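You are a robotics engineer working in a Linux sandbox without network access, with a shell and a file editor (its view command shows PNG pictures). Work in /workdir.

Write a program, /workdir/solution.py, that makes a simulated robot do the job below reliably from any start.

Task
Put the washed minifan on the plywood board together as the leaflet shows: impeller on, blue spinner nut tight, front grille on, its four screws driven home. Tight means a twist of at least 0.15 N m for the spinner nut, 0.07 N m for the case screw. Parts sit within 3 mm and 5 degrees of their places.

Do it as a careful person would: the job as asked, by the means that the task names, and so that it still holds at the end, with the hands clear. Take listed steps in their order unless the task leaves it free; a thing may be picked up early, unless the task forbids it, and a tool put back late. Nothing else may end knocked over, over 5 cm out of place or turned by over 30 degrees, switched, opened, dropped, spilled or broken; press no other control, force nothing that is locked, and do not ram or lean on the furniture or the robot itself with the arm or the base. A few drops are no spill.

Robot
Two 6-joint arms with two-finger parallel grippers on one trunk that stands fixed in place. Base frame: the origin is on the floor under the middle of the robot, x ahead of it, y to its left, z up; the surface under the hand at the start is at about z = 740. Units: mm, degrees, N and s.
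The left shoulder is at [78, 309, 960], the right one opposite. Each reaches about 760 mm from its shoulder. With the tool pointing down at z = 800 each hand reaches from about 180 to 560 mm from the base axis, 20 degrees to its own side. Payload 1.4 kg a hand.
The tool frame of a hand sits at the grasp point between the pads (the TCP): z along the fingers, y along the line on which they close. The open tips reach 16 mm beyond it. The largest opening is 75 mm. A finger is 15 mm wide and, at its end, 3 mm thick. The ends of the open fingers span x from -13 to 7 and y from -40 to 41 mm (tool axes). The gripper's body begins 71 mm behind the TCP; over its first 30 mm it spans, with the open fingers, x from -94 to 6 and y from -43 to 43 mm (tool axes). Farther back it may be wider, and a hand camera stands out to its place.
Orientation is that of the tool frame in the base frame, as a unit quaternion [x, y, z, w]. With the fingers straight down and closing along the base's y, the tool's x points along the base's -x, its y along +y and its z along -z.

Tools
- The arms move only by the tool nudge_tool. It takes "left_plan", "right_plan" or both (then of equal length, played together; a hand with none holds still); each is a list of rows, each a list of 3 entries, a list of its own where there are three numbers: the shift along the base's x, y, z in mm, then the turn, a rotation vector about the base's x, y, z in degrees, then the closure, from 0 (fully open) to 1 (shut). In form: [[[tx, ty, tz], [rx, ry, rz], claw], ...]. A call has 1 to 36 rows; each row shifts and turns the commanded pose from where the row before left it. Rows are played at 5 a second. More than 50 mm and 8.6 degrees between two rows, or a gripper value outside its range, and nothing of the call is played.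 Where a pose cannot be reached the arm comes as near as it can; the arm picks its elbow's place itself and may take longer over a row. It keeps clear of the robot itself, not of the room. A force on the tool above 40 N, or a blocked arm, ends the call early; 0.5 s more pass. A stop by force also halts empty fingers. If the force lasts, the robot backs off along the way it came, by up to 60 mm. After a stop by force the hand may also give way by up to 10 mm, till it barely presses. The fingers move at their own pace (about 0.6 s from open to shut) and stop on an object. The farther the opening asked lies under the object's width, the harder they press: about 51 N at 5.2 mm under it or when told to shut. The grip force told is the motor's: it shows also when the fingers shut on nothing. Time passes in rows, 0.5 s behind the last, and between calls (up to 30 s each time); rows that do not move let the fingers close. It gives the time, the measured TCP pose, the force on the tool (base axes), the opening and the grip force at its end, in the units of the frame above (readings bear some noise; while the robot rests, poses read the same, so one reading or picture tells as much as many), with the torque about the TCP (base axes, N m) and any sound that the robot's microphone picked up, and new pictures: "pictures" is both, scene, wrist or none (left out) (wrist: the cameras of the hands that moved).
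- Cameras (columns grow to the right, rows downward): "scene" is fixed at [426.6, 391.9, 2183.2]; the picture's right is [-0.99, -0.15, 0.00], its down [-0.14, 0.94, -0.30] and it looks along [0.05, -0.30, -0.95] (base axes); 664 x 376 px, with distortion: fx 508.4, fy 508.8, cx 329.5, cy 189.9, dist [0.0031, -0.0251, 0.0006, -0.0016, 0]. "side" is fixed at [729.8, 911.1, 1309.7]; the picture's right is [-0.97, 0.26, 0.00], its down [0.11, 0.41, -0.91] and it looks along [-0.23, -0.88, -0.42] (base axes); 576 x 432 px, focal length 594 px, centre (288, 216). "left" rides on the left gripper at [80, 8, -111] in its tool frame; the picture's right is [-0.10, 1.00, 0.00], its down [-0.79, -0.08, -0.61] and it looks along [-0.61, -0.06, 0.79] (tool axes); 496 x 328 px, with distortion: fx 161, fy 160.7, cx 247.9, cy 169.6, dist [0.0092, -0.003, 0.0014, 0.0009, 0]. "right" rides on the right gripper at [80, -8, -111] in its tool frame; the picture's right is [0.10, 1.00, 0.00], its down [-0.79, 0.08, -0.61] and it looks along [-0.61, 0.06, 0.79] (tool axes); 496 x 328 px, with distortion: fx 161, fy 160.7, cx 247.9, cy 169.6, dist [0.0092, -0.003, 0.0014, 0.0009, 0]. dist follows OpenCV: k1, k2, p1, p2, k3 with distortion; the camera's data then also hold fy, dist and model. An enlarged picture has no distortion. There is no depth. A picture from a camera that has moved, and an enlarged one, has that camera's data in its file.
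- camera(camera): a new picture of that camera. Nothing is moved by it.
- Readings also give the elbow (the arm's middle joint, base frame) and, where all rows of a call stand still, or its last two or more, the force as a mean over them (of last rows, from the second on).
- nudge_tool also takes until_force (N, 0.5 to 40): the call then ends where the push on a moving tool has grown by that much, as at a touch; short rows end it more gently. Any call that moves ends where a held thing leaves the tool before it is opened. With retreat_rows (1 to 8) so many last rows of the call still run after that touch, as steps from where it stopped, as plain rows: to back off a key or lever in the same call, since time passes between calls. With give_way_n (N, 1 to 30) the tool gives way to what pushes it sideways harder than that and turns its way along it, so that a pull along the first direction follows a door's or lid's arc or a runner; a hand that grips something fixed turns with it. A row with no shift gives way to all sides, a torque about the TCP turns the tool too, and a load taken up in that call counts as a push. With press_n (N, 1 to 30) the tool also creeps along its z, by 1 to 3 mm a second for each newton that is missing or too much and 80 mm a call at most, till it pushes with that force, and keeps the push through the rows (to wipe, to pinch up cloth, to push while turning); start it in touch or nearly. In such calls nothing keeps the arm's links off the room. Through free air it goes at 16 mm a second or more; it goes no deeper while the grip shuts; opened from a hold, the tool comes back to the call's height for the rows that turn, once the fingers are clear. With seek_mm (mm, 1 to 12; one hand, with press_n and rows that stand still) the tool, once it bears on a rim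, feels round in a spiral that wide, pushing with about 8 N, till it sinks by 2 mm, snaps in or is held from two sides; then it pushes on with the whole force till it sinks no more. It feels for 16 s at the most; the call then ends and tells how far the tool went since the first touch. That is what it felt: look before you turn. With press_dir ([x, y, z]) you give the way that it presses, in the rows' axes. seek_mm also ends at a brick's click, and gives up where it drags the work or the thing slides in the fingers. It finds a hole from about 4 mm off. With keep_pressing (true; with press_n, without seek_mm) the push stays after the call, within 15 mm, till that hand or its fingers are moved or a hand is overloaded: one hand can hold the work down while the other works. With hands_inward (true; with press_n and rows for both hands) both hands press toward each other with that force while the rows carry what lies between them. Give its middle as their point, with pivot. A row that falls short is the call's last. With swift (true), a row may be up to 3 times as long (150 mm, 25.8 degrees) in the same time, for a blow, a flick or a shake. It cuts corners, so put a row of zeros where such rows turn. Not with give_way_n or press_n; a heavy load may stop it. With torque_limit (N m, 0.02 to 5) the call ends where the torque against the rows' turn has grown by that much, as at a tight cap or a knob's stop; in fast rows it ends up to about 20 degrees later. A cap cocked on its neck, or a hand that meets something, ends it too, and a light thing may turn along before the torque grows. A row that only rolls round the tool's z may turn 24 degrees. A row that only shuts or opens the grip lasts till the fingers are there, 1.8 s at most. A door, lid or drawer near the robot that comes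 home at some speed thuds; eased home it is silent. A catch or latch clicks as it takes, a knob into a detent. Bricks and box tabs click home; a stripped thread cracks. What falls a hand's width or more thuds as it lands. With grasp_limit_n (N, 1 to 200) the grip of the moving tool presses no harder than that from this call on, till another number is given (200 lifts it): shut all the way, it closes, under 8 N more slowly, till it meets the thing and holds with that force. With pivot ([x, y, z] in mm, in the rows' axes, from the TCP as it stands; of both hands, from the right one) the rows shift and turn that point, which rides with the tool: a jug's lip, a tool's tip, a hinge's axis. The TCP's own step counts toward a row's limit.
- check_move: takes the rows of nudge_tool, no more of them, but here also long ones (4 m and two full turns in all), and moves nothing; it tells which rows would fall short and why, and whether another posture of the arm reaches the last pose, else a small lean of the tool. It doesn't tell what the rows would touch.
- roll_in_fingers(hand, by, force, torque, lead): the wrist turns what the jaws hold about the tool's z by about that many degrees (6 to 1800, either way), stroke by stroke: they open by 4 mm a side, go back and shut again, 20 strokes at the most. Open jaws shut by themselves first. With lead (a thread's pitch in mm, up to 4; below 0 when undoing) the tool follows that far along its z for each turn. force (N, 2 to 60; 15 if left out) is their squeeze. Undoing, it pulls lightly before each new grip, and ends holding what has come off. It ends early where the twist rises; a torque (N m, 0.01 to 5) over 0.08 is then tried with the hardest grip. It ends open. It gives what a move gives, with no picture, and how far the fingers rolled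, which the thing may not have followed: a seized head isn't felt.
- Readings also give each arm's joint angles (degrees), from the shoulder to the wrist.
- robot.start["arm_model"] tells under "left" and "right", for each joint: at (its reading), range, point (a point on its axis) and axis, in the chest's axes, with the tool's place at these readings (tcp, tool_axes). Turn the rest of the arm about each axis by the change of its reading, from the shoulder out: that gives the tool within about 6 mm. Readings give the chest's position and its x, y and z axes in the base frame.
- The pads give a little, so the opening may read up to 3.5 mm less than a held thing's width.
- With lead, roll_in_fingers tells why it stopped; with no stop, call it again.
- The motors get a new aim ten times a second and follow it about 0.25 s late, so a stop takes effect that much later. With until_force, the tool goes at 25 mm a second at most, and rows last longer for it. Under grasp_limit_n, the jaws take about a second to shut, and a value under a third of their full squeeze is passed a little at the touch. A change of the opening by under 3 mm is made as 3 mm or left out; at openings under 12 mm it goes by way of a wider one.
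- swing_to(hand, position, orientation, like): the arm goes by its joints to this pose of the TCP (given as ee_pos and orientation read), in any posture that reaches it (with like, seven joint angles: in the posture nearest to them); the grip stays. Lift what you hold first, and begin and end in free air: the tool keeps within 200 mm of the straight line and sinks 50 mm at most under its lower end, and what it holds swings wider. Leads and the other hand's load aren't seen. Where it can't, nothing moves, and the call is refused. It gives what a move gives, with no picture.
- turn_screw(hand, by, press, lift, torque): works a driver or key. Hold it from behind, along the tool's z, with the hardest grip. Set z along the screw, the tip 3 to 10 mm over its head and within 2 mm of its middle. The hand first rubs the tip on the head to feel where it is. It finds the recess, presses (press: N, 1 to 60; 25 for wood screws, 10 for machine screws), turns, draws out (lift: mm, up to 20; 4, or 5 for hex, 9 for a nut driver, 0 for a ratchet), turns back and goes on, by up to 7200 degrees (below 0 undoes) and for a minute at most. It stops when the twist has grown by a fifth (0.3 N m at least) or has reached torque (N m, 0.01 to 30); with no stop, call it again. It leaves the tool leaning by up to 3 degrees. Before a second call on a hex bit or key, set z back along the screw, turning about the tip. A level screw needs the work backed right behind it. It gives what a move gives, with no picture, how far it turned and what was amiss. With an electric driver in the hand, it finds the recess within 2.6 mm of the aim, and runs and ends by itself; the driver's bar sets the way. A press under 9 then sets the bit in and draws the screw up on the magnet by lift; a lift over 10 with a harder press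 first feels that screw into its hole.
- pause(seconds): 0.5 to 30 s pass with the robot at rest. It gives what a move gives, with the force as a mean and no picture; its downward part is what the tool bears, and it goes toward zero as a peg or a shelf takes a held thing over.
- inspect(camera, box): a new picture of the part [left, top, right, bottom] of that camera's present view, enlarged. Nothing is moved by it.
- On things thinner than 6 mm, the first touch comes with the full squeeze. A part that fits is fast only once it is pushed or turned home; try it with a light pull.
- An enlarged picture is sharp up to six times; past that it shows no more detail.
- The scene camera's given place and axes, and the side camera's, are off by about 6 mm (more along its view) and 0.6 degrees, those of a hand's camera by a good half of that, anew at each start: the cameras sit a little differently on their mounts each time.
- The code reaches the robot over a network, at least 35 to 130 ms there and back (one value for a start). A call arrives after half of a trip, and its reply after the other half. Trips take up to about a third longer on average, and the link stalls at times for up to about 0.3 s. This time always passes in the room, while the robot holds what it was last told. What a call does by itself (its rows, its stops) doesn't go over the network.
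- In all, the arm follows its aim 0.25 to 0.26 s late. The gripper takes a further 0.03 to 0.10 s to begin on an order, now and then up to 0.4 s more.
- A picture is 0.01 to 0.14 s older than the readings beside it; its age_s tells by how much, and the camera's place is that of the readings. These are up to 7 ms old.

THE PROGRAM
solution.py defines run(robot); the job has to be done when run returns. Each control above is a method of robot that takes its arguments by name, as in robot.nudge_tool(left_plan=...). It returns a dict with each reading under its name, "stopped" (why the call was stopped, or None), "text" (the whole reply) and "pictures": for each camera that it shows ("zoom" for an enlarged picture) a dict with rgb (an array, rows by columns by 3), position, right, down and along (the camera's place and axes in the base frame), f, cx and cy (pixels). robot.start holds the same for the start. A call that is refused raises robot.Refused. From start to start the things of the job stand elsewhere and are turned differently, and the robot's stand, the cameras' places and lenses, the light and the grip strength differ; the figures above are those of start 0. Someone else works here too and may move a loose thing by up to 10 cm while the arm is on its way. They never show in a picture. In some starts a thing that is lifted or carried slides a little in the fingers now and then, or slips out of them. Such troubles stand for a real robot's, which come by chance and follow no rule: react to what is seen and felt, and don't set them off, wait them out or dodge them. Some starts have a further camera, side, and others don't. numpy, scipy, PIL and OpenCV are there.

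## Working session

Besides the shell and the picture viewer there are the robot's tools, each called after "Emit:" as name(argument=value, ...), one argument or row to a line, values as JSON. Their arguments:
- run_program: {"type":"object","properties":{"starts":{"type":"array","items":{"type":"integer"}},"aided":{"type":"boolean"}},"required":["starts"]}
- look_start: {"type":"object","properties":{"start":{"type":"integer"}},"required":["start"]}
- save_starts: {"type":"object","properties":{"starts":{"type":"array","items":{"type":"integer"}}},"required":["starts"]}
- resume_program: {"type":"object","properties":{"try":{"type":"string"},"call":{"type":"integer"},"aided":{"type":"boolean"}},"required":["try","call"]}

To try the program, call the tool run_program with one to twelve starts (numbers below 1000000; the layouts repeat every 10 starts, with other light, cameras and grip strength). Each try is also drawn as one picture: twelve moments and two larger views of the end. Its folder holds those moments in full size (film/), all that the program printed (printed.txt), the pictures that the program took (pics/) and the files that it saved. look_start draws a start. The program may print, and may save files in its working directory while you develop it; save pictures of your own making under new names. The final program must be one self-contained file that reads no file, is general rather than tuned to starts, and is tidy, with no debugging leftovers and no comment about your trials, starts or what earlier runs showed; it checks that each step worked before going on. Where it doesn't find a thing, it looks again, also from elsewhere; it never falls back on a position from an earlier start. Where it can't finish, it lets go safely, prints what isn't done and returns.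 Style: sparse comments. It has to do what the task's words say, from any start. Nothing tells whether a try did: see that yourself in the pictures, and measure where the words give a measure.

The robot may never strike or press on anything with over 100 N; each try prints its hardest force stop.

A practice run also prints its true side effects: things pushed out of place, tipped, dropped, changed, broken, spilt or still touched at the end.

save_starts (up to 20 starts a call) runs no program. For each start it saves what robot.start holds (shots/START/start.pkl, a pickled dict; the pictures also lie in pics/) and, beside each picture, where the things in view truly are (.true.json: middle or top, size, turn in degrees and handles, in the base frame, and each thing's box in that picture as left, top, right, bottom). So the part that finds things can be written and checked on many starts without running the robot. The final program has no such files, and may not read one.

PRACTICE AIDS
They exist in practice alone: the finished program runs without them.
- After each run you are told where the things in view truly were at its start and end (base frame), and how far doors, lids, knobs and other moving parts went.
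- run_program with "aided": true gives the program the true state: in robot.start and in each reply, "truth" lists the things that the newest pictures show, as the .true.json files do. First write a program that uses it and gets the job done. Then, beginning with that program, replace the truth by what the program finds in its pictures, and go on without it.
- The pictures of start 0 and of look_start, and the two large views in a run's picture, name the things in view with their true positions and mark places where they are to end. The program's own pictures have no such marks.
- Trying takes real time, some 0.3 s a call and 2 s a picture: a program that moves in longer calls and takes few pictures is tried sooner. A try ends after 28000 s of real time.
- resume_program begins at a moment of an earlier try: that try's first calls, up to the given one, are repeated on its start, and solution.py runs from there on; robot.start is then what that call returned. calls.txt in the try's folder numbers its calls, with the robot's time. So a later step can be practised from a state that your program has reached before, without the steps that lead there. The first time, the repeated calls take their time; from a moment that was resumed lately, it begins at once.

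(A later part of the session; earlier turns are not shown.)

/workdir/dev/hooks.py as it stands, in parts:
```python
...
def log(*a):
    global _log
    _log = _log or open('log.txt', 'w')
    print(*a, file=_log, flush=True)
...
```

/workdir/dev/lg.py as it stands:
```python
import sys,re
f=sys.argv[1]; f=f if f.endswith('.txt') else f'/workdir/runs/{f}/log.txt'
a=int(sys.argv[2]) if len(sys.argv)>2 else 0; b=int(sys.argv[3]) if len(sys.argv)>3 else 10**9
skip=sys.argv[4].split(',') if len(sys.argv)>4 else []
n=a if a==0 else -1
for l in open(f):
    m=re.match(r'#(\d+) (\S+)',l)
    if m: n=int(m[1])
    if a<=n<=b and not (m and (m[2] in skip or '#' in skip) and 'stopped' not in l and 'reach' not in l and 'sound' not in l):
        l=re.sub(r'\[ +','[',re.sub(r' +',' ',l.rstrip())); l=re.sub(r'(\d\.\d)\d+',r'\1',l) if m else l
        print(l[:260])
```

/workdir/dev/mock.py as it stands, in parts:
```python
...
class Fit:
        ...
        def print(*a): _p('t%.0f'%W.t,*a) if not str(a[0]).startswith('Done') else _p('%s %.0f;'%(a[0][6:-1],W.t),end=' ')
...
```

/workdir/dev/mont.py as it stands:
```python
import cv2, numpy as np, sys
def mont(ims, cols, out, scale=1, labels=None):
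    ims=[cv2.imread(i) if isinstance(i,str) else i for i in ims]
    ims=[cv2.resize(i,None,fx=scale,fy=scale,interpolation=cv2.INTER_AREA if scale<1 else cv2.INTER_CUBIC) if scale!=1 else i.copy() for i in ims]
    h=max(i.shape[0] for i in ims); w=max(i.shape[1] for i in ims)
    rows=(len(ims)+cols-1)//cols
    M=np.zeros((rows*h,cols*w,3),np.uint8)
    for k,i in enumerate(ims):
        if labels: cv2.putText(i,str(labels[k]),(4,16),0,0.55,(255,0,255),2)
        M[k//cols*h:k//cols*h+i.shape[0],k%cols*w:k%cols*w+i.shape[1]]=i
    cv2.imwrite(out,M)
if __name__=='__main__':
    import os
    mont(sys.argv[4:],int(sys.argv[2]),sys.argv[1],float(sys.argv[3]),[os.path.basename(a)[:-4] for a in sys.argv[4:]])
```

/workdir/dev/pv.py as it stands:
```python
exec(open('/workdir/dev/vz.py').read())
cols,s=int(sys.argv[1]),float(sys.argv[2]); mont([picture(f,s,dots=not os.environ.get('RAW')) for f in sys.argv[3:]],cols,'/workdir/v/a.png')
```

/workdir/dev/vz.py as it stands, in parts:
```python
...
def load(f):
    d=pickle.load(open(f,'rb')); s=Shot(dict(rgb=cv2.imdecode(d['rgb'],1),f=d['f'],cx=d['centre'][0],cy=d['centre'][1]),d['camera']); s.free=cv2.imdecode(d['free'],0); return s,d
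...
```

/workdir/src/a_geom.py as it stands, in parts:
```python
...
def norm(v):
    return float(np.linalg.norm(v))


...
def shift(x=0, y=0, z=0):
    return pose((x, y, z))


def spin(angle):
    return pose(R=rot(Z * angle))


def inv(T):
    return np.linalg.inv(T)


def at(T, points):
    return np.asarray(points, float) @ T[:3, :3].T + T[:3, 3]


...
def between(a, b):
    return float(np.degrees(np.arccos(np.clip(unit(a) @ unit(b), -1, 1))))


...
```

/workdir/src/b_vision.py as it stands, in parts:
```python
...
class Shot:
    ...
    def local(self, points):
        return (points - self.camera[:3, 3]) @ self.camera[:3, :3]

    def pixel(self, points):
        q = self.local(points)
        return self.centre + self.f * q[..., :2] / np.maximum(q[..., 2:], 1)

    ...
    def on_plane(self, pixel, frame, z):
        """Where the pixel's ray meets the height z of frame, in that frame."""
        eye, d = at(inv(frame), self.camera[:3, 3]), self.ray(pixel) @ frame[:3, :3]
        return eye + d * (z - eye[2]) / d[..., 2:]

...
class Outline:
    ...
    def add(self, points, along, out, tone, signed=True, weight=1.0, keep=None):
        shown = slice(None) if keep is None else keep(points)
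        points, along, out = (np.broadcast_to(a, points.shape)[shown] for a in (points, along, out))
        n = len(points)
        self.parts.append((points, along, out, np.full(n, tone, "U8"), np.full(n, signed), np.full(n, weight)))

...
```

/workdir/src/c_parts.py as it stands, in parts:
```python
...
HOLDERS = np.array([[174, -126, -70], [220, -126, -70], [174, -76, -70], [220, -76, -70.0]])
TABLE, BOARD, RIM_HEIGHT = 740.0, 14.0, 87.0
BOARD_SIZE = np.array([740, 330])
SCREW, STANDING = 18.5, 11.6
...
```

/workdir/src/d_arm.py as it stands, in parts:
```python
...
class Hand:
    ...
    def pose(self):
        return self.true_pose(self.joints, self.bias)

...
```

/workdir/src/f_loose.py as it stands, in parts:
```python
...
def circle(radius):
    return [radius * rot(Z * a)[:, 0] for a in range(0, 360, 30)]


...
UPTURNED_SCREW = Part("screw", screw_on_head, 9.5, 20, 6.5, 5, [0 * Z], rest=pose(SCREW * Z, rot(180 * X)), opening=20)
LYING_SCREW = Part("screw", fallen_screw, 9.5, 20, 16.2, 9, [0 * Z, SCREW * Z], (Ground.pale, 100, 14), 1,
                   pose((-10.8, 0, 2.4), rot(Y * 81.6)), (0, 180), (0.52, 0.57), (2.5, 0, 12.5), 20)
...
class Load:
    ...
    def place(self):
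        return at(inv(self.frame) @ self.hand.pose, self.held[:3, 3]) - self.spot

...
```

View /workdir/v/a.png

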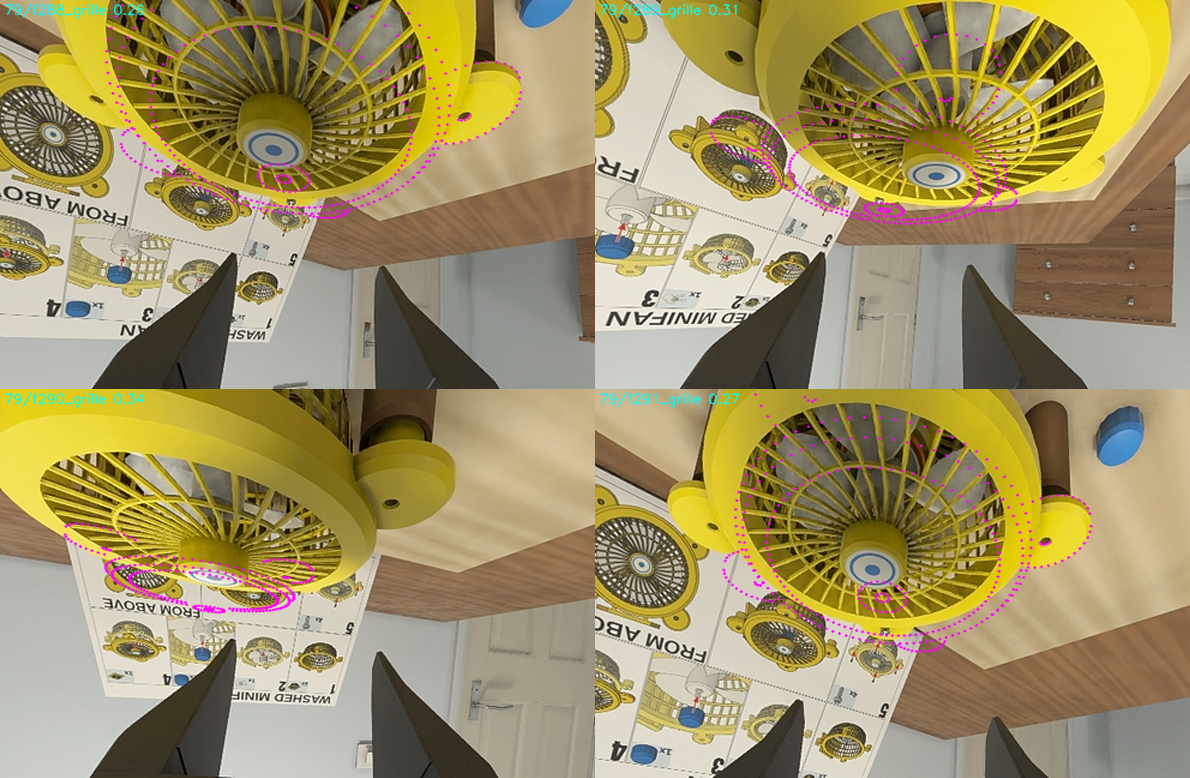

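```bash
cd /workdir; python3 dev/lg.py 040_start71 620 715 | cut -c1-220
```

```text
#620 travel t710.6 r at [146.7 -141.4 162.3] err [0.4 0.3 -0.1] [0.3 0.2 0.3] F [-0.7 -0.6 -0.2] M [0.0, 0.0, 0.0] gap 75.1 0.1
#623 travel t713.3 r at [150.9 -43.2 75.2] err [0.1 -0.8 2.3] [-0.1 0.1 -0.2] F [0.4 -0.1 0.9] M [0.0, 0.0, -0.0] gap 75.1 0.1
 f196_fallen_screw score 0.21 n 49 off [0.45 3.03 4.12 6.68 0.01 -0.98] 0.1s
 f197_fallen_screw score 0.58 n 49 off [1.63 -2.55 9.63 42.74 -0.03 -6.3 ] 0.1s
 f198_fallen_screw score 0.33 n 38 off [-10.23 2.25 -0.29 -0.03 -0.02 -0. ] 0.1s
 f199_screw_on_head score 0.36 n 49 off [-4.59 -0.43 0.04 -0.28 0.21 0. ] 0.1s
>> search t713 screw [378.5 -134.8 757.47] on board [139.51 -42.71 -83.42] 138.12324651343394 [('case scre', [([344.0, -130.0, 757.0], -108.0, 80), ([332.0, -69.0, 757.0], -163.0, 80), ([379.0, -138.0, 757.0], 30.0, 80)]
#631 travel t718.9 r at [138.2 -57.3 -37.8] err [0.5 1.7 -0.8] [-0.0 0.2 -0.3] F [0.4 -1.9 -0.4] M [0.0, 0.0, 0.0] gap 19.6 0.0
 f200_fallen_screw score 0.32 n 37 off [0.1 -0.11 -1.93 -0.81 -0.02 0.09] 0.1s
#633 take t720.3 r at [138.6 -57.0 -53.2] err [0.4 1.2 -1.2] [-0.1 0.2 -0.3] F [-0.7 -1. 1.5] M [0.0, 0.0, -0.0] gap 19.6 0.0
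#634 lower t721.7 r at [139.1 -57.0 -67.3] err [0.0 0.9 -1.3] [-0.1 0.3 -0.3] F [0.2 -1.4 0.2] M [0.0, 0.0, -0.0] gap 19.6 0.0
#635 lower t722.7 r at [139.1 -57.0 -69.1] err [0.0 0.9 -0.1] [-0.1 0.3 -0.2] F [-0.6 0.2 3.4] M [0.0, -0.0, 0.0] gap 19.6 0.0
#636 lower t723.7 r at [139.0 -56.2 -69.7] err [0.7 0.4 2.2] [-0.7 -0.0 -0.1] F [-2.4 0.4 8.1] M [0.0, -0.0, 0.0] gap 19.6 0.0
#637 settle t724.5 r at [139.0 -56.0 -69.4] err [0.9 0.3 0.5 ] [-0.6 -0.0 -0.1] F [-2.8 1.2 5.4] M [0.0, -0.0, 0.0] gap 19.6 0.0
 f201_fallen_screw score 0.29 n 31 off [-0.46 0.14 -0.32 0. 0.01 -0. ] 0.1s
#639 take t726.7 r at [138. -55.6 -69.0] err [1.9 0.8 0.7 ] [-0.4 -0.5 -0.0] F [1.1 1.3 3.5] M [0.0, -0.0, 0.0] gap 2.7 35.7
#640 take t727.7 r at [138.7 -55.4 -69.3] err [1.6 0.1 0.5 ] [-0.6 -0.4 -0.1] F [0.6 1.5 1.9] M [0.0, 0.0, 0.0] gap 19.6 0.1
>> take t728 screw False 19.6 None
#642 travel t732.3 r at [240.0 -49.1 158.6] err [-0.6 -0. -3.5] [-0.5 0.7 -0.2] F [0.2 0.5 -0.9] M [-0.0, -0.0, -0.0] gap 75.1 0.0
#645 travel t734.6 r at [241.3 -135.8 63.5] err [-1.0 0.2 1.6] [0.0 0.1 0.0] F [-0.2 0.8 0.8] M [0.0, 0.0, -0.0] gap 75.1 0.1
 f203_fallen_screw score 0.28 n 49 off [-0.02 2.13 0.03 2.43 0. -0.36] 0.1s
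 f204_fallen_screw score 0.30 n 49 off [0.99 -1.9 5.94 -0.59 0. 0.09] 0.1s
 f205_fallen_screw score 0.15 n 37 off [-0.54 2.83 0.03 0.01 -0. -0. ] 0.1s
 f206_screw_on_head score 0.12 n 49 off [1.6 -4.37 -0.1 0.04 -0.03 -0. ] 0.1s
#648 travel t737.6 r at [147.2 -141.1 162.1] err [0.2 -0.2 -0.3] [0.4 0.1 0.2] F [-0.5 -0.4 -0.3] M [0.0, 0.0, -0.0] gap 75.1 0.1
#651 travel t740.9 r at [306.2 17.9 163.0] err [-0.4 0.7 0.5] [-0.4 -0.0 -0.0] F [1.6 0.4 1.1] M [-0.0, -0.0, 0.0] gap 75.1 0.2
#654 travel t743.1 r at [244.9 -4.6 74.7] err [-0.7 -0.5 1.8] [0.0 -0.0 -0.0] F [1.1 -0.7 0.2] M [0.0, 0.0, 0.0] gap 75.1 0.1
 f209_fallen_screw score 0.40 n 49 off [0.45 -8.05 -1.96 -37.58 -0.01 5.53] 0.1s
 f210_fallen_screw score 0.23 n 49 off [-0.18 -2.17 0.27 3.52 -0. -0.52] 0.1s
 f211_fallen_screw score 0.39 n 38 off [-9.83 -6.15 -0.46 0.02 -0.12 0. ] 0.1s
 f212_screw_on_head score 0.39 n 48 off [-4.93 0.89 0.02 0.16 -0.04 -0. ] 0.1s
#657 travel t746.2 r at [92.9 41.2 139.9] err [1.4 0.0 -1.5] [0.2 0.0 -0.3] F [-2.8 -0.3 -0.3] M [-0.0, 0.0, -0.0] gap 75.1 0.1
#660 travel t749.3 r at [54.1 220.9 62.1] err [-1.4 0.3 -0.1] [-0.1 0.1 0.4] F [2. 0. 0.] M [-0.0, 0.0, 0.0] gap 75.1 0.1
 f214_fallen_screw score 0.43 n 49 off [0.22 0.4 -0.24 4. 0.05 -0.59] 0.1s
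 f215_fallen_screw score 0.67 n 52 off [1. 16.17 -0.8 12.49 -0.21 -1.87] 0.1s
 f216_fallen_screw score 0.41 n 43 off [-0.28 -1.13 -0.04 -0. -0.01 0. ] 0.1s
 f217_screw_on_head score 0.42 n 50 off [0.07 0.73 -0.72 0. -0.2 -0. ] 0.1s
>> search t749 screw [724.69 -270.78 742.3 ] on board [-1.2 301.59 -98.28] -177.72371327042046 [('case scre', [([333.0, -68.0, 757.0], -163.0, 80)])]
#663 travel t754.8 r at [223.3 -74.9 -13.2] err [1.4 -0.3 -0.5 ] [-0.0 -0.1 -0.2] F [-0.5 0.5 0.4] M [-0.0, 0.0, 0.0] gap 22.0 0.1
 f218_screw_in_holder score 0.47 n 94 off [-0.06 -0.77 1.21 -0.13 0.08 -0. ] 0.1s
>> take t755 screw False 22.0 None
#666 travel t758.2 r at [239.4 -49.1 162.1] err [-0.3 0.4 -0.3] [0.3 0.0 0.5] F [-1.3 -0.1 0.1] M [0.0, -0.0, -0.0] gap 74.9 0.1
#669 travel t760.4 r at [244.1 -130.5 73.4] err [-0.3 -0.5 0.5] [-0.2 -0.0 -0.5] F [0.1 -0.1 1.2] M [-0.0, 0.0, -0.0] gap 74.9 0.0
 f220_fallen_screw score 0.30 n 49 off [1.17 -2.6 7.09 -1.57 0. 0.23] 0.1s
 f221_fallen_screw score 0.28 n 49 off [-0.04 2.52 -0. 1.13 0. -0.17] 0.1s
 f222_fallen_screw score 0.19 n 37 off [-1.22 -3.5 0.1 -0.01 -0.01 0. ] 0.1s
 f223_screw_on_head score 0.12 n 49 off [-1.81 5.14 -0.19 0.05 0.03 0. ] 0.1s
#672 travel t763.5 r at [149.2 -45.2 73.6] err [-0.7 0.7 0.7] [-0.0 0.0 0.2] F [-0.4 -0.2 -0.1] M [0.0, 0.0, 0.0] gap 74.9 0.0
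 f224_fallen_screw score 0.73 n 49 off [-0.6 5.49 -2.33 7.93 0.04 -1.17] 0.1s
 f225_fallen_screw score 0.58 n 49 off [0.39 -3.88 6.24 1.42 0.08 -0.21] 0.1s
 f226_fallen_screw score 0.34 n 38 off [-5.87 -3.16 -0.22 0. -0. 0. ] 0.1s
 f227_screw_on_head score 0.37 n 49 off [-0.31 0.55 0.03 -0.03 -0.08 0. ] 0.1s
>> search t764 screw [384.48 -137.02 757.92] on board [136.98 -36.86 -82.96] -43.61541526980554 [('case scre', [([344.0, -129.0, 757.0], -108.0, 80), ([333.0, -68.0, 757.0], -163.0, 80), ([383.0, -138.0, 757.0], 42.0, 80
#678 travel t768.1 r at [140.0 -36.6 -36.6] err [0.1 0.4 -0.2] [0.2 0.0 0.1] F [0.1 -0.3 0.3] M [-0.0, 0.0, 0.0] gap 20.9 0.1
 f228_fallen_screw score 0.36 n 49 off [1.38 -1.9 -2.36 0.46 0.12 -0.05] 0.1s
#680 take t769.5 r at [140.8 -36.3 -51.0] err [-0.1 -0.3 0.3 ] [0.1 -0.0 0.0] F [-0.5 -0.3 1.2] M [-0.0, -0.0, -0.0] gap 20.9 0.1
#681 lower t770.9 r at [140.4 -35.9 -64.8] err [0.3 -0.1 0.5 ] [0.1 -0.0 0.0] F [-0.5 -0.6 -0.2] M [0.0, 0.0, 0.0] gap 20.9 0.1
#682 lower t771.9 r at [140.7 -36.1 -68.2 ] err [0.0 -0.2 0.1] [0.2 -0.0 0.0] F [-0.3 0.9 1. ] M [-0.0, 0.0, 0.0] gap 20.9 0.0
#683 lower t772.9 r at [139.5 -35.1 -69.9 ] err [1.6 -0.0 1.3] [0.2 -0.4 -0.0] F [-2.5 -0.8 5.7] M [-0.0, 0.0, -0.0] gap 20.9 0.1
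#684 settle t773.7 r at [138.4 -35.1 -69.6] err [2.5 0.7 1.5] [-0. -0.7 -0.2] F [-0.8 -1.1 2.9] M [-0.0, -0.0, -0.0] gap 20.9 0.0
#685 settle t774.5 r at [137.7 -33.5 -70.1] err [4.1 0.2 1.0] [0.1 -0.8 -0.3] F [-1.1 0.3 2.8] M [-0.0, -0.0, -0.0] gap 20.9 0.0
#686 settle t775.3 r at [138.6 -35.1 -70.2] err [2.3 0.6 0.9] [0.1 -0.6 -0.2 ] F [0.9 0.1 4.4] M [-0.0, 0.0, 0.0] gap 20.9 0.1
#687 settle t776.1 r at [139.4 -35.4 -70.1] err [1.5 0.2 1.0] [0.0 -0.6 0.0] F [1. 0.9 4.9] M [-0.0, -0.0, 0.0] gap 20.9 0.1
#688 settle t777.0 r at [139.1 -36.3 -70.5] err [1. 0.9 0.9] [-0.1 0.0 -0.2] F [-1.1 -2.2 6.2] M [0.0, -0.0, 0.0] gap 20.9 0.1
 f229_fallen_screw score 0.45 n 49 off [-1.35 0.92 1.09 0.04 0.09 -0. ] 0.1s
#690 take t778.5 r at [138.9 -37.2 -70.2] err [0.5 1.7 1.1] [0.0 -0.1 -0.1] F [-0.4 -1. 6. ] M [-0.0, -0.0, 0.0] gap 0.0 28.8
#691 take t779.5 r at [135.9 -38.4 -69.7 ] err [1.7 4.7 1.5] [1.0 -0.2 0.1] F [1.3 1.6 4.1] M [-0.0, -0.0, 0.0] gap 20.0 0.1
>> take t780 screw False 20.0 None
#693 travel t783.5 r at [253.1 -53.8 154.0] err [-12.9 -6.4 -7.5] [-2.4 2.4 1.8] F [-1.5 0.7 -1.2] M [0.0, -0.0, -0.0] gap 75.1 0.0
#694 settle t784.5 r at [240.2 -48.8 162.2] err [-0.6 -0.4 -0.1] [0.1 0.2 0.3] F [-0.6 0.8 0.6] M [-0.0, 0.0, 0.0] gap 75.1 0.1
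#697 travel t787.2 r at [149.6 -60.5 74.3] err [0.2 0.5 1.3 ] [0.0 -0.3 -0.2] F [-0.4 0.9 0.7] M [0.0, 0.0, 0.0] gap 75.1 0.1
 f231_fallen_screw score 0.56 n 47 off [-1.29 -3.96 -2.9 -6.77 0.05 1. ] 0.1s
 f232_fallen_screw score 0.40 n 49 off [0.89 2.78 5.87 2.29 0.01 -0.34] 0.1s
 f233_fallen_screw score 0.43 n 40 off [1.15 -2.96 0.08 0.02 -0.11 -0. ] 0.1s
 f234_screw_on_head score 0.31 n 49 off [4.21 5.38 0.12 0.17 -0.1 0. ] 0.1s
#700 travel t789.8 r at [241.6 -135.2 61.5] err [-0.2 -0.3 -0.4] [-0.0 0.0 0.0] F [0.4 0.1 0.3] M [-0.0, 0.0, -0.0] gap 75.1 0.0
 f235_fallen_screw score 0.30 n 49 off [0.63 -0.38 3.67 -2.06 0. 0.3 ] 0.1s
 f236_fallen_screw score 0.28 n 49 off [-0. 0.17 0. 0.9 0. -0.13] 0.1s
 f237_fallen_screw score 0.13 n 37 off [1.01 -1.13 0. 0. 0. -0. ] 0.1s
 f238_screw_on_head score 0.14 n 49 off [-0.78 2.86 -0.18 0.1 0.01 -0. ] 0.1s
#703 travel t792.9 r at [147.6 -140.6 161.9] err [0.3 -0.8 -0.5] [0.1 0.1 0.2] F [-0.8 -1.7 -1.5] M [0.0, -0.0, 0.0] gap 75.1 0.2
#706 travel t795.1 r at [147.8 -60.2 73.5] err [0.3 0.3 0.7 ] [0.0 0.1 0.0] F [0.9 0.8 0.5] M [-0.0, 0.0, 0.0] gap 75.1 0.1
 f240_fallen_screw score 0.58 n 47 off [-0.52 -3.25 -0.9 -7.78 -0.02 1.15] 0.1s
 f241_fallen_screw score 0.41 n 49 off [0.81 2.47 3.66 3.59 0.01 -0.53] 0.1s
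 f242_fallen_screw score 0.38 n 38 off [4.04 -1.84 0.05 0.1 -0.02 -0. ] 0.1s
 f243_screw_on_head score 0.29 n 49 off [7.96 3.68 0.53 0.1 -0.01 0. ] 0.1s
>> search t795 screw [374.58 -126.96 758.07] on board [136.55 -50.97 -82.83] -125.80058478347398 [('case scre', [([344.0, -129.0, 757.0], -108.0, 80), ([333.0, -68.0, 757.0], -163.0, 80), ([374.0, -128.0, 757.0], -30.0, 
```

```bash
cd /workdir; R=runs/040_start71; python3 dev/pv.py 3 1.0 $R/f197_* $R/f200_* $R/f201_* $R/f224_* $R/f228_* $R/f229_* $R/f215_* $R/f231_* $R/f203_*
```

```text
(no output)
```

View /workdir/v/a.png

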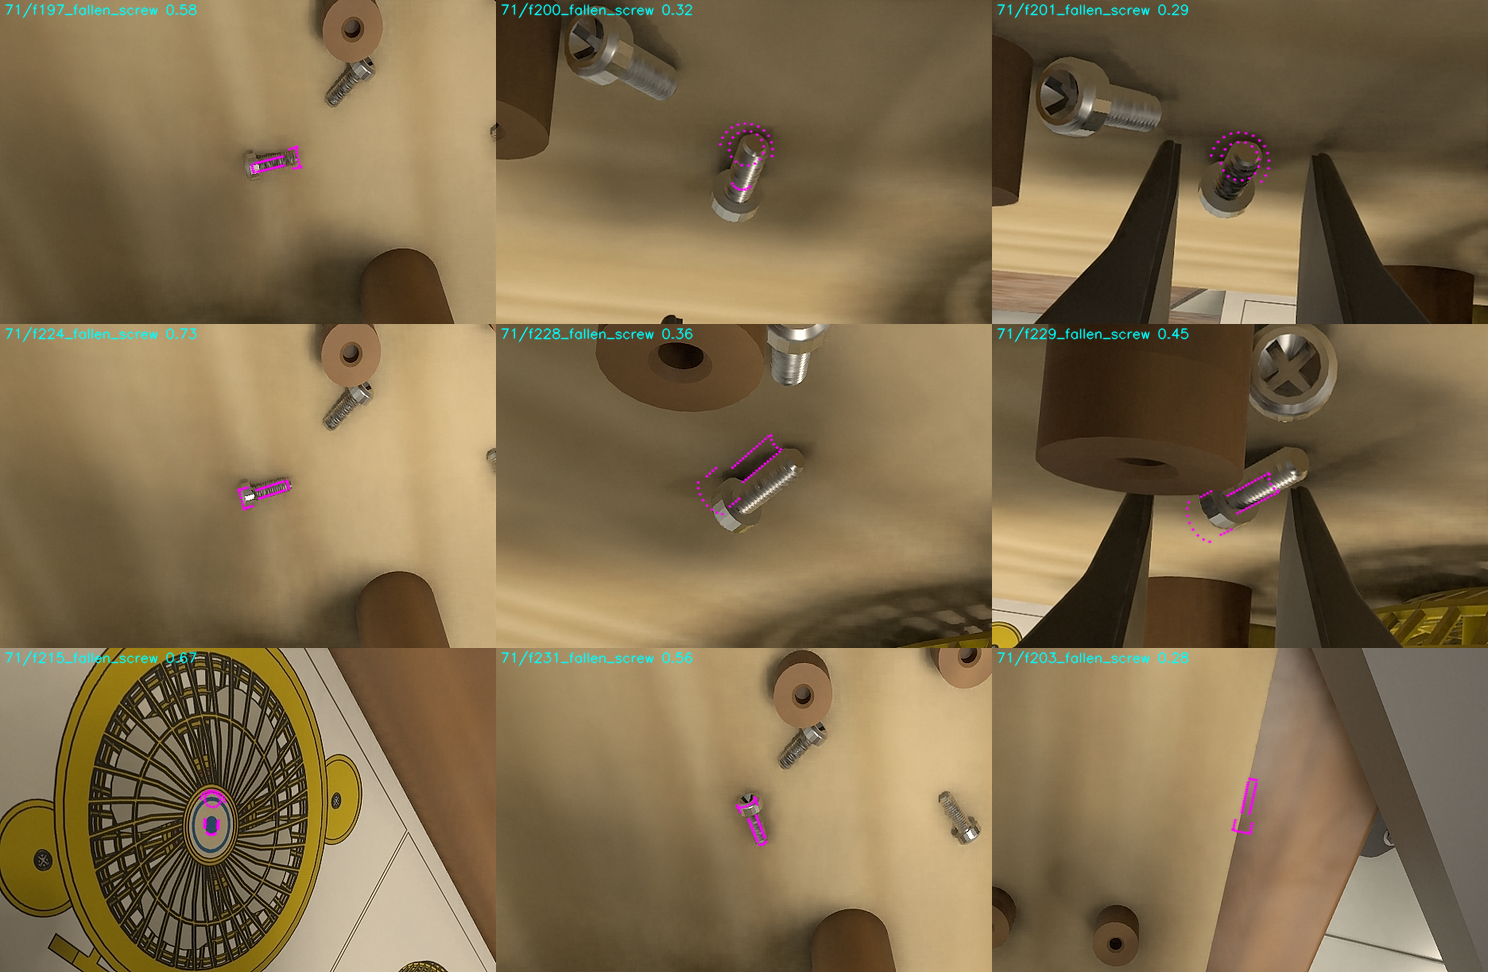

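```bash
cd /workdir; cat > dev/t95.py <<'E'
exec(open('/workdir/dev/vz.py').read())
import re,hashlib
items=[];seen=set()
for lf in sorted(glob.glob('runs/0[34]*/log.txt')):
    run=os.path.dirname(lf); last=''; 
    lines=open(lf).read().split('\n')
    for i,l in enumerate(lines):
        m=re.match(r'#(\d+) (\S+)',l)
        if m: last=m[2]; n=int(m[1])
        m=re.match(r'\s+(f\d+_(fallen_screw|screw_on_head|lying_screw)) score',l)
        if not m: continue
        f=run+'/'+m[1]+'.pkl'
        if not os.path.exists(f): continue
        d=pickle.load(open(f,'rb')); h=hashlib.md5(d['rgb'].tobytes()).hexdigest()
        if h in seen:
            if d['score']>items[-1]['score']: items[-1].update(score=d['score'],pose=d['pose'])
            continue
        seen.add(h)
        if not d.get('meta'): continue
        kind='search' if d['meta']['gap']>60 else 'above' if at(inv(d['meta']['board']),d['meta']['hand'][:3,3])[2]>-55 else 'down'
        items.append(dict(f=f,n=n,kind=kind,score=d['score'],pose=d['pose'],guess=d['guess'],line=i))
pickle.dump(items,open('/tmp/screws.pkl','wb'))
import collections; print(collections.Counter((i['f'][5:8],i['kind']) for i in items))
E
python3 dev/t95.py; nproc
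```

```text
Counter({('040', 'search'): 327, ('040', 'above'): 280, ('040', 'down'): 180, ('039', 'search'): 19, ('037', 'above'): 14, ('037', 'search'): 13, ('037', 'down'): 4})
2
```

```bash
cd /workdir; cat > dev/t96.py <<'E'
exec(open('/workdir/dev/vz.py').read())
items=pickle.load(open('/tmp/screws.pkl','rb'))
out=[]
for it in items:
    shot,d=load(it['f']); B=d['meta']['board']; p=at(inv(B)@it['guess'],9.5*Z); it['p']=p
    it['holder']=np.linalg.norm((HOLDERS-p)[:,:2],axis=1).min()<14
    it['onboard']=(abs(p[:2])<BOARD_SIZE/2-8).all()
pickle.dump(items,open('/tmp/screws.pkl','wb'))
import collections; print(collections.Counter((i['kind'],i['holder'],i['onboard']) for i in items))
sel=[i for i in items if i['kind']=='search' and not i['holder'] and i['onboard']]
ims=[]
for k,it in enumerate(sel):
    shot,d=load(it['f']); c=shot.pixel(at(it['guess'],9.5*Z))
    im=cv2.getRectSubPix(np.ascontiguousarray(shot.rgb[...,::-1]).astype(np.uint8),(100,100),tuple(map(float,c)))
    cv2.putText(im,str(k),(2,10),0,.35,(255,255,0),1); ims.append(im)
mont(ims,15,'v/a.png')
E
python3 dev/t96.py
```

```text
Counter({('search', np.False_, np.True_): 179, ('above', np.True_, np.True_): 170, ('search', np.True_, np.True_): 146, ('above', np.False_, np.True_): 124, ('down', np.True_, np.True_): 97, ('down', np.False_, np.True_): 87, ('search', np.False_, np.False_): 34})
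```

View /workdir/v/a.png

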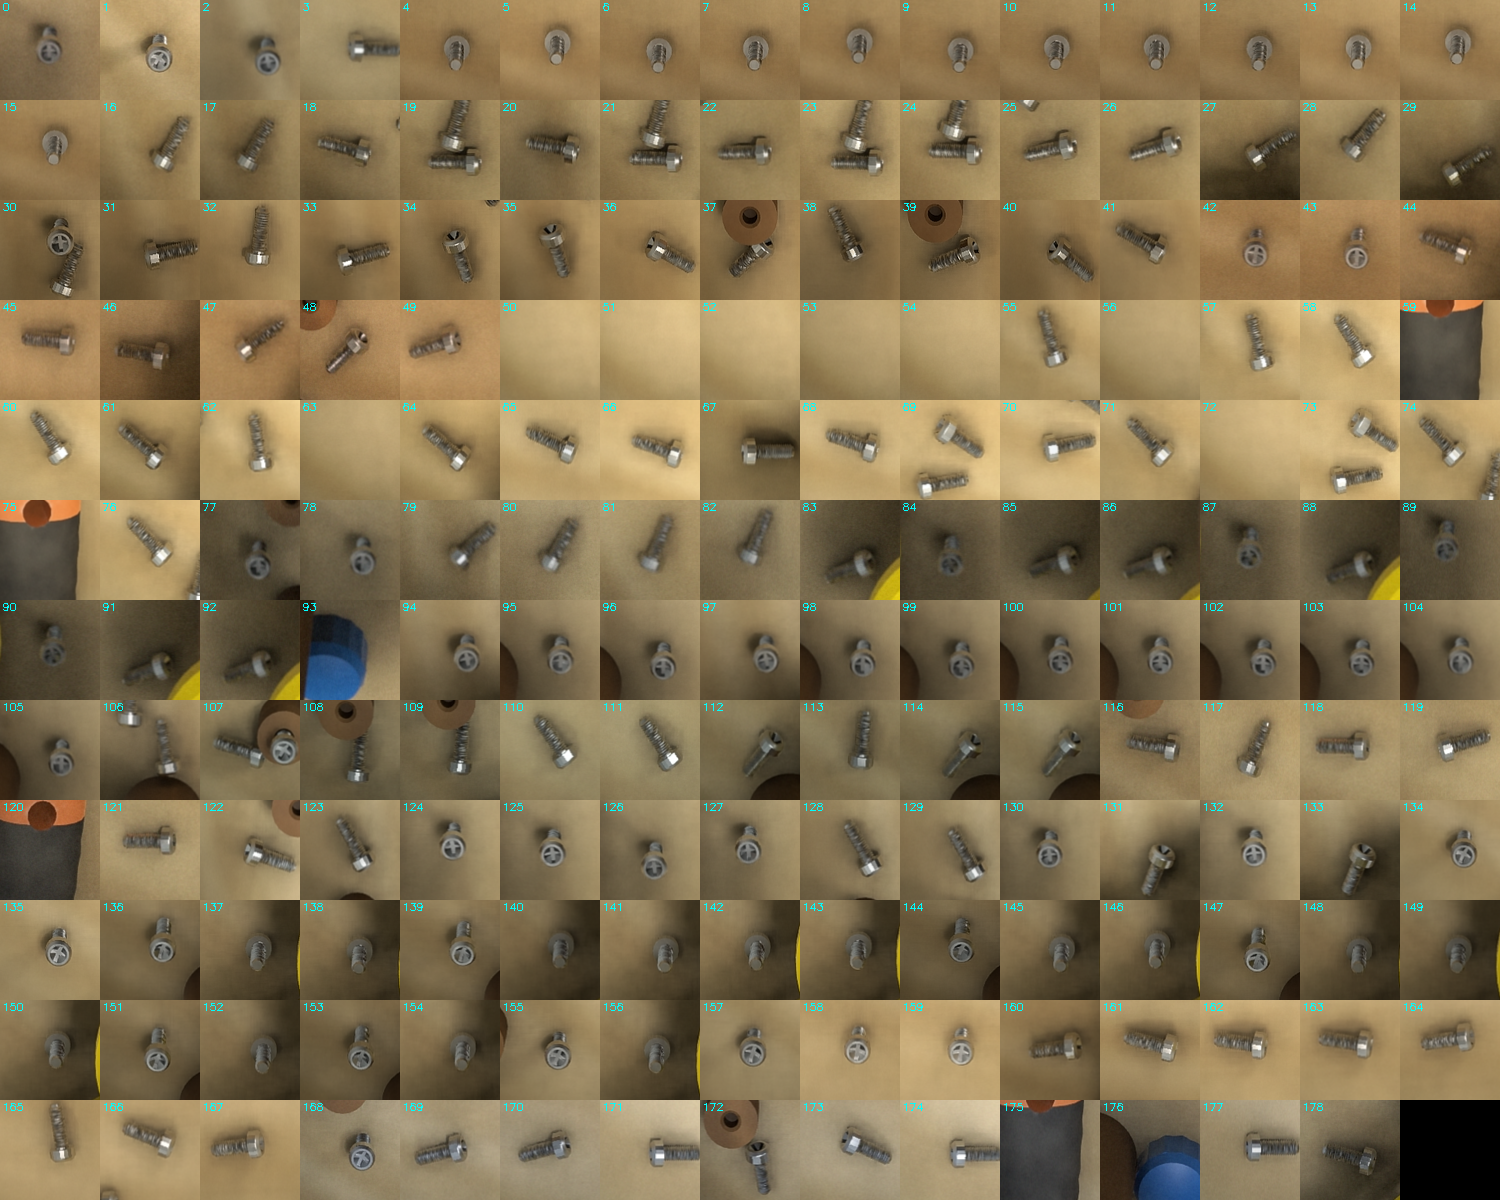

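```bash
cd /workdir; cat > dev/sil.py <<'E'
exec(open('/workdir/dev/vz.py').read())
items=pickle.load(open('/tmp/screws.pkl','rb'))
G=lambda a,s: cv2.GaussianBlur(a,(0,0),s)
def features(shot,mm):
    r,g,b=np.moveaxis(shot.rgb+10,2,0)
    L=np.log(r+g+b); tint=np.log(G(b,1)/G(r,1))
    small=lambda a: cv2.resize(a,None,fx=.25,fy=.25,interpolation=cv2.INTER_AREA)
    rough=G(abs(G(L,.7)-G(L,1.6)),1.2)
    return tint,rough
def evidence(shot,c,mm,P=(.16,.018)):
    tint,rough=features(shot,mm); n=int(25*mm); u,v=np.clip(c.astype(int),0,(495,327))
    win=np.s_[max(v-n,0):v+n,max(u-n,0):u+n]; free=shot.free[win]>0
    if not free.any(): return 0*tint
    e=np.maximum(tint-np.median(tint[win][free]),0)/P[0]+(rough-np.median(rough[win][free]))/P[1]*.5
    return np.tanh(np.maximum(e,0)**2)*shot.free
def crop(im,c,n,size=100):
    return cv2.resize(cv2.getRectSubPix(np.ascontiguousarray(im).astype(np.uint8),(n,n),tuple(map(float,c))),(size,size),interpolation=cv2.INTER_AREA)
E
cat > dev/t97.py <<'E'
exec(open('/workdir/dev/sil.py').read())
sel=[i for i in items if i['kind']=='search' and not i['holder'] and i['onboard']][::4]+[i for i in items if i['kind']!='search' and not i['holder'] and i['onboard']][::5]
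ims=[]
for k,it in enumerate(sel):
    shot,d=load(it['f']); p=at(it['guess'],9.5*Z); c=shot.pixel(p); mm=shot.f/shot.local(p)[2]; n=int(40*mm)
    ims+=[crop(shot.rgb[...,::-1],c,n),crop(np.dstack(3*[255*evidence(shot,c,mm)]),c,n)]
    cv2.putText(ims[-2],'%.1f'%mm,(2,10),0,.35,(255,255,0),1)
mont(ims,16,'v/a.png')
E
python3 dev/t97.py
```

```text
(no output)
```

View /workdir/v/a.png

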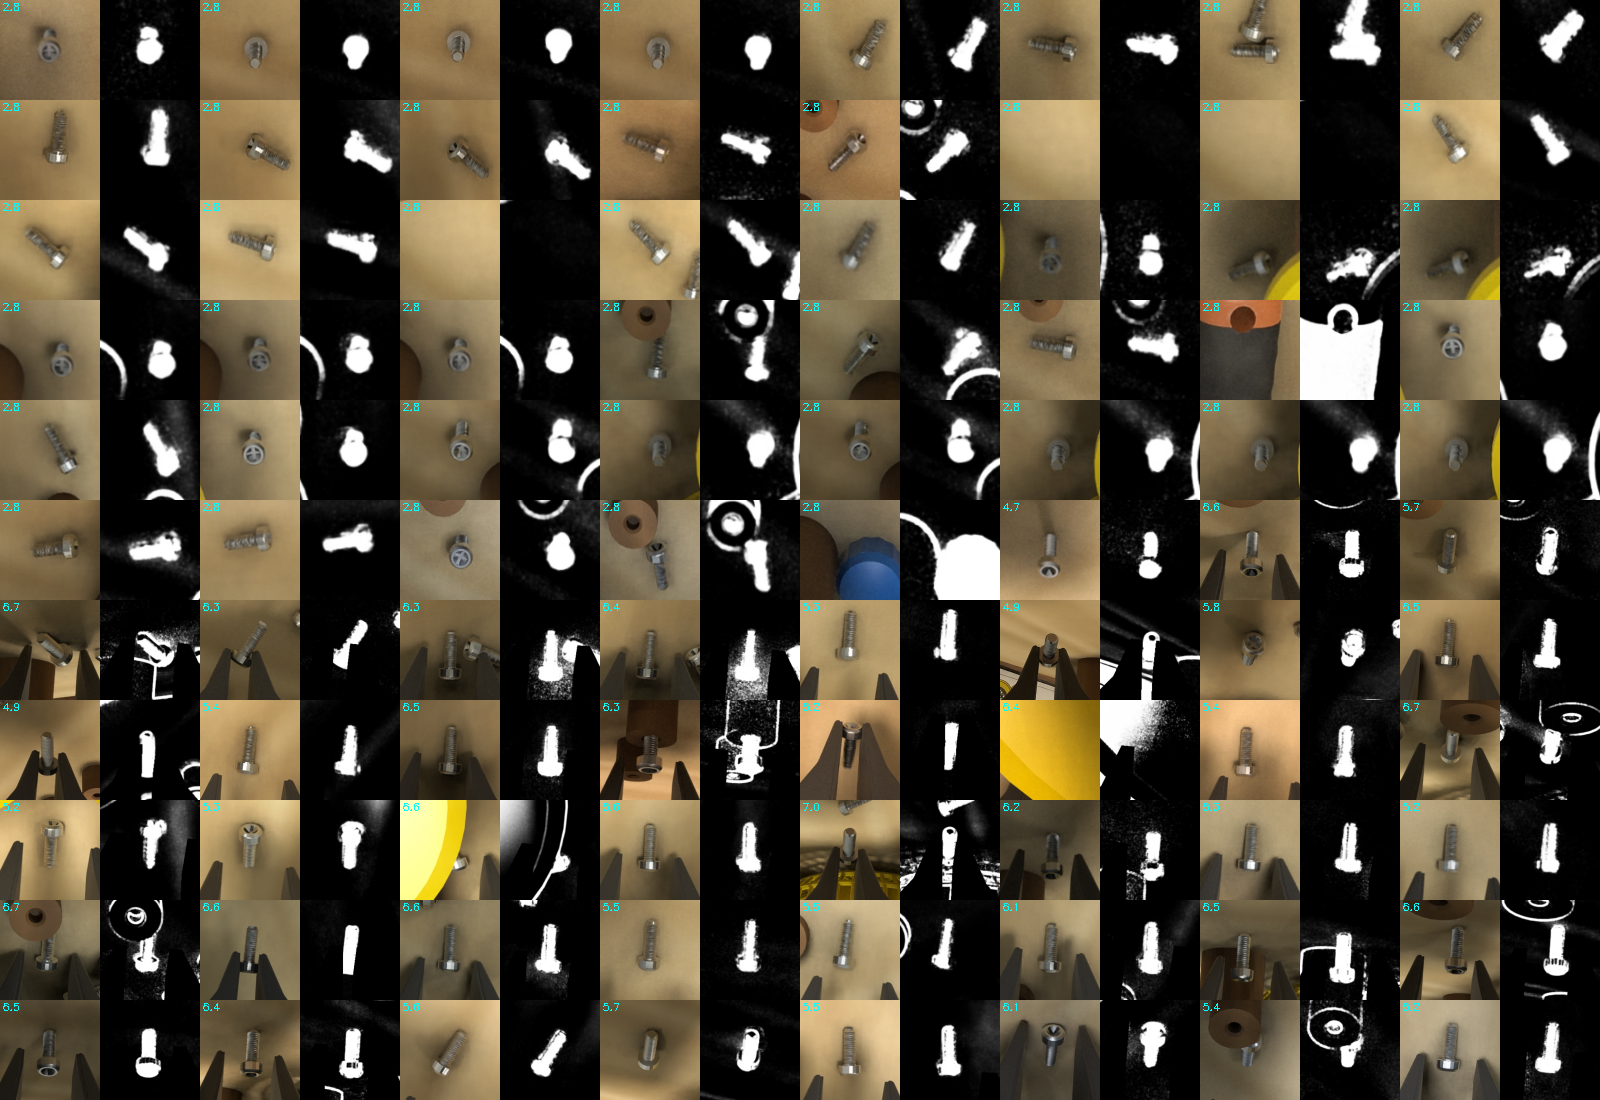

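```bash
cd /workdir; cat >> dev/sil.py <<'E'
def metal(shot,c,mm,P=(.2,.045)):
    r,g,b=np.moveaxis(shot.rgb+10,2,0)
    L=np.log(r+g+b); tint=np.log(G(b,1)/G(r,1)); rough=G(abs(G(L,.7)-G(L,1.6)),1.2)
    v,u=np.indices(L.shape); near=(np.hypot(u-c[0],v-c[1])<25*mm)&(shot.free>0)
    if not near.any(): return 0*L
    e=np.maximum(tint-np.median(tint[near]),0)/P[0]+(rough-np.median(rough[near]))/P[1]
    return np.tanh(np.maximum(e,0)**2)*shot.free
GROW=[.3]; RING=[3]
def cover(shot,E,T,near):
    mid=at(T,9.5*Z); c=shot.pixel(mid); mm=shot.f/shot.local(mid)[2]; n=int(16*mm)
    k=np.zeros((2,2*n+1,2*n+1),np.float32)
    for m,more in zip(k,(GROW[0],RING[0])):
        for radius,zs in ((2.5,(.3-more,SCREW-1)),(4.5,(SCREW-4.6-more,SCREW-.4+more))):
            px=shot.pixel(at(T,[p+z*Z for p in circle(radius+more) for z in zs]))-c+n
            cv2.fillConvexPoly(m,cv2.convexHull(np.round(px).astype(np.int32)),1)
    f=lambda a,m: cv2.filter2D(a.astype(np.float32),-1,m,borderType=cv2.BORDER_CONSTANT)
    s=f(E,k[0])/(np.maximum(f(shot.free,k[0]),.7*k[0].sum())+f(E,k[1]-k[0]))*near
    _,best,_,px=cv2.minMaxLoc(s)
    return best,pose(shot.on_plane(px,np.eye(4),mid[2])-mid)@T
RESTS=[('L',spin(a)@LYING_SCREW.rest) for a in range(0,360,15)]+[('U',np.eye(4)),('D',UPTURNED_SCREW.rest)]
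def find(shot,B,p):
    c=shot.pixel(p); mm=shot.f/shot.local(p)[2]; E=metal(shot,c,mm); v,u=np.indices(E.shape); near=np.hypot(u-c[0],v-c[1])<16*mm
    q=at(inv(B),p); place=B@shift(q[0],q[1],-RIM_HEIGHT)
    res=[(*cover(shot,E,place@R,near),name) for name,R in RESTS]
    return sorted(res,key=lambda r:-r[0])
def draw(shot,T,s=1):
    im=cv2.resize(np.ascontiguousarray(shot.rgb[...,::-1]).astype(np.uint8),None,fx=s,fy=s,interpolation=cv2.INTER_CUBIC)
    for radius,zs in ((2.5,(0,SCREW-4.6)),(4.5,(SCREW-4.6,SCREW-.4))):
        px=(shot.pixel(at(T,[p+z*Z for p in circle(radius) for z in zs]))+.5)*s-.5
        cv2.polylines(im,[cv2.convexHull(np.round(px*16).astype(np.int32))],True,(255,0,255),1,cv2.LINE_AA,4)
    return im
E
cat > dev/t98.py <<'E'
exec(open('/workdir/dev/sil.py').read())
sel=[i for i in items if i['kind']=='search' and not i['holder'] and i['onboard']]
ims=[]; t=time.time()
for k,it in enumerate(sel):
    shot,d=load(it['f']); p=at(it['guess'],9.5*Z); res=find(shot,d['meta']['board'],p); s,T,name=res[0]
    other=next(r for r in res if between(r[1][:3,2],T[:3,2])>50)
    im=crop(draw(shot,T,2),2*shot.pixel(at(T,9.5*Z)),170)
    cv2.putText(im,'%d %s%.2f'%(k,name,s),(2,10),0,.38,(255,255,0),1); cv2.putText(im,'%s%.2f'%(other[2],other[0]),(2,96),0,.38,(0,0,255) if s-other[0]<.04 else (255,255,0),1); ims.append(im)
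print(time.time()-t)
mont(ims,15,'v/a.png')
E
python3 dev/t98.py
```

```text
94.77512073516846
```

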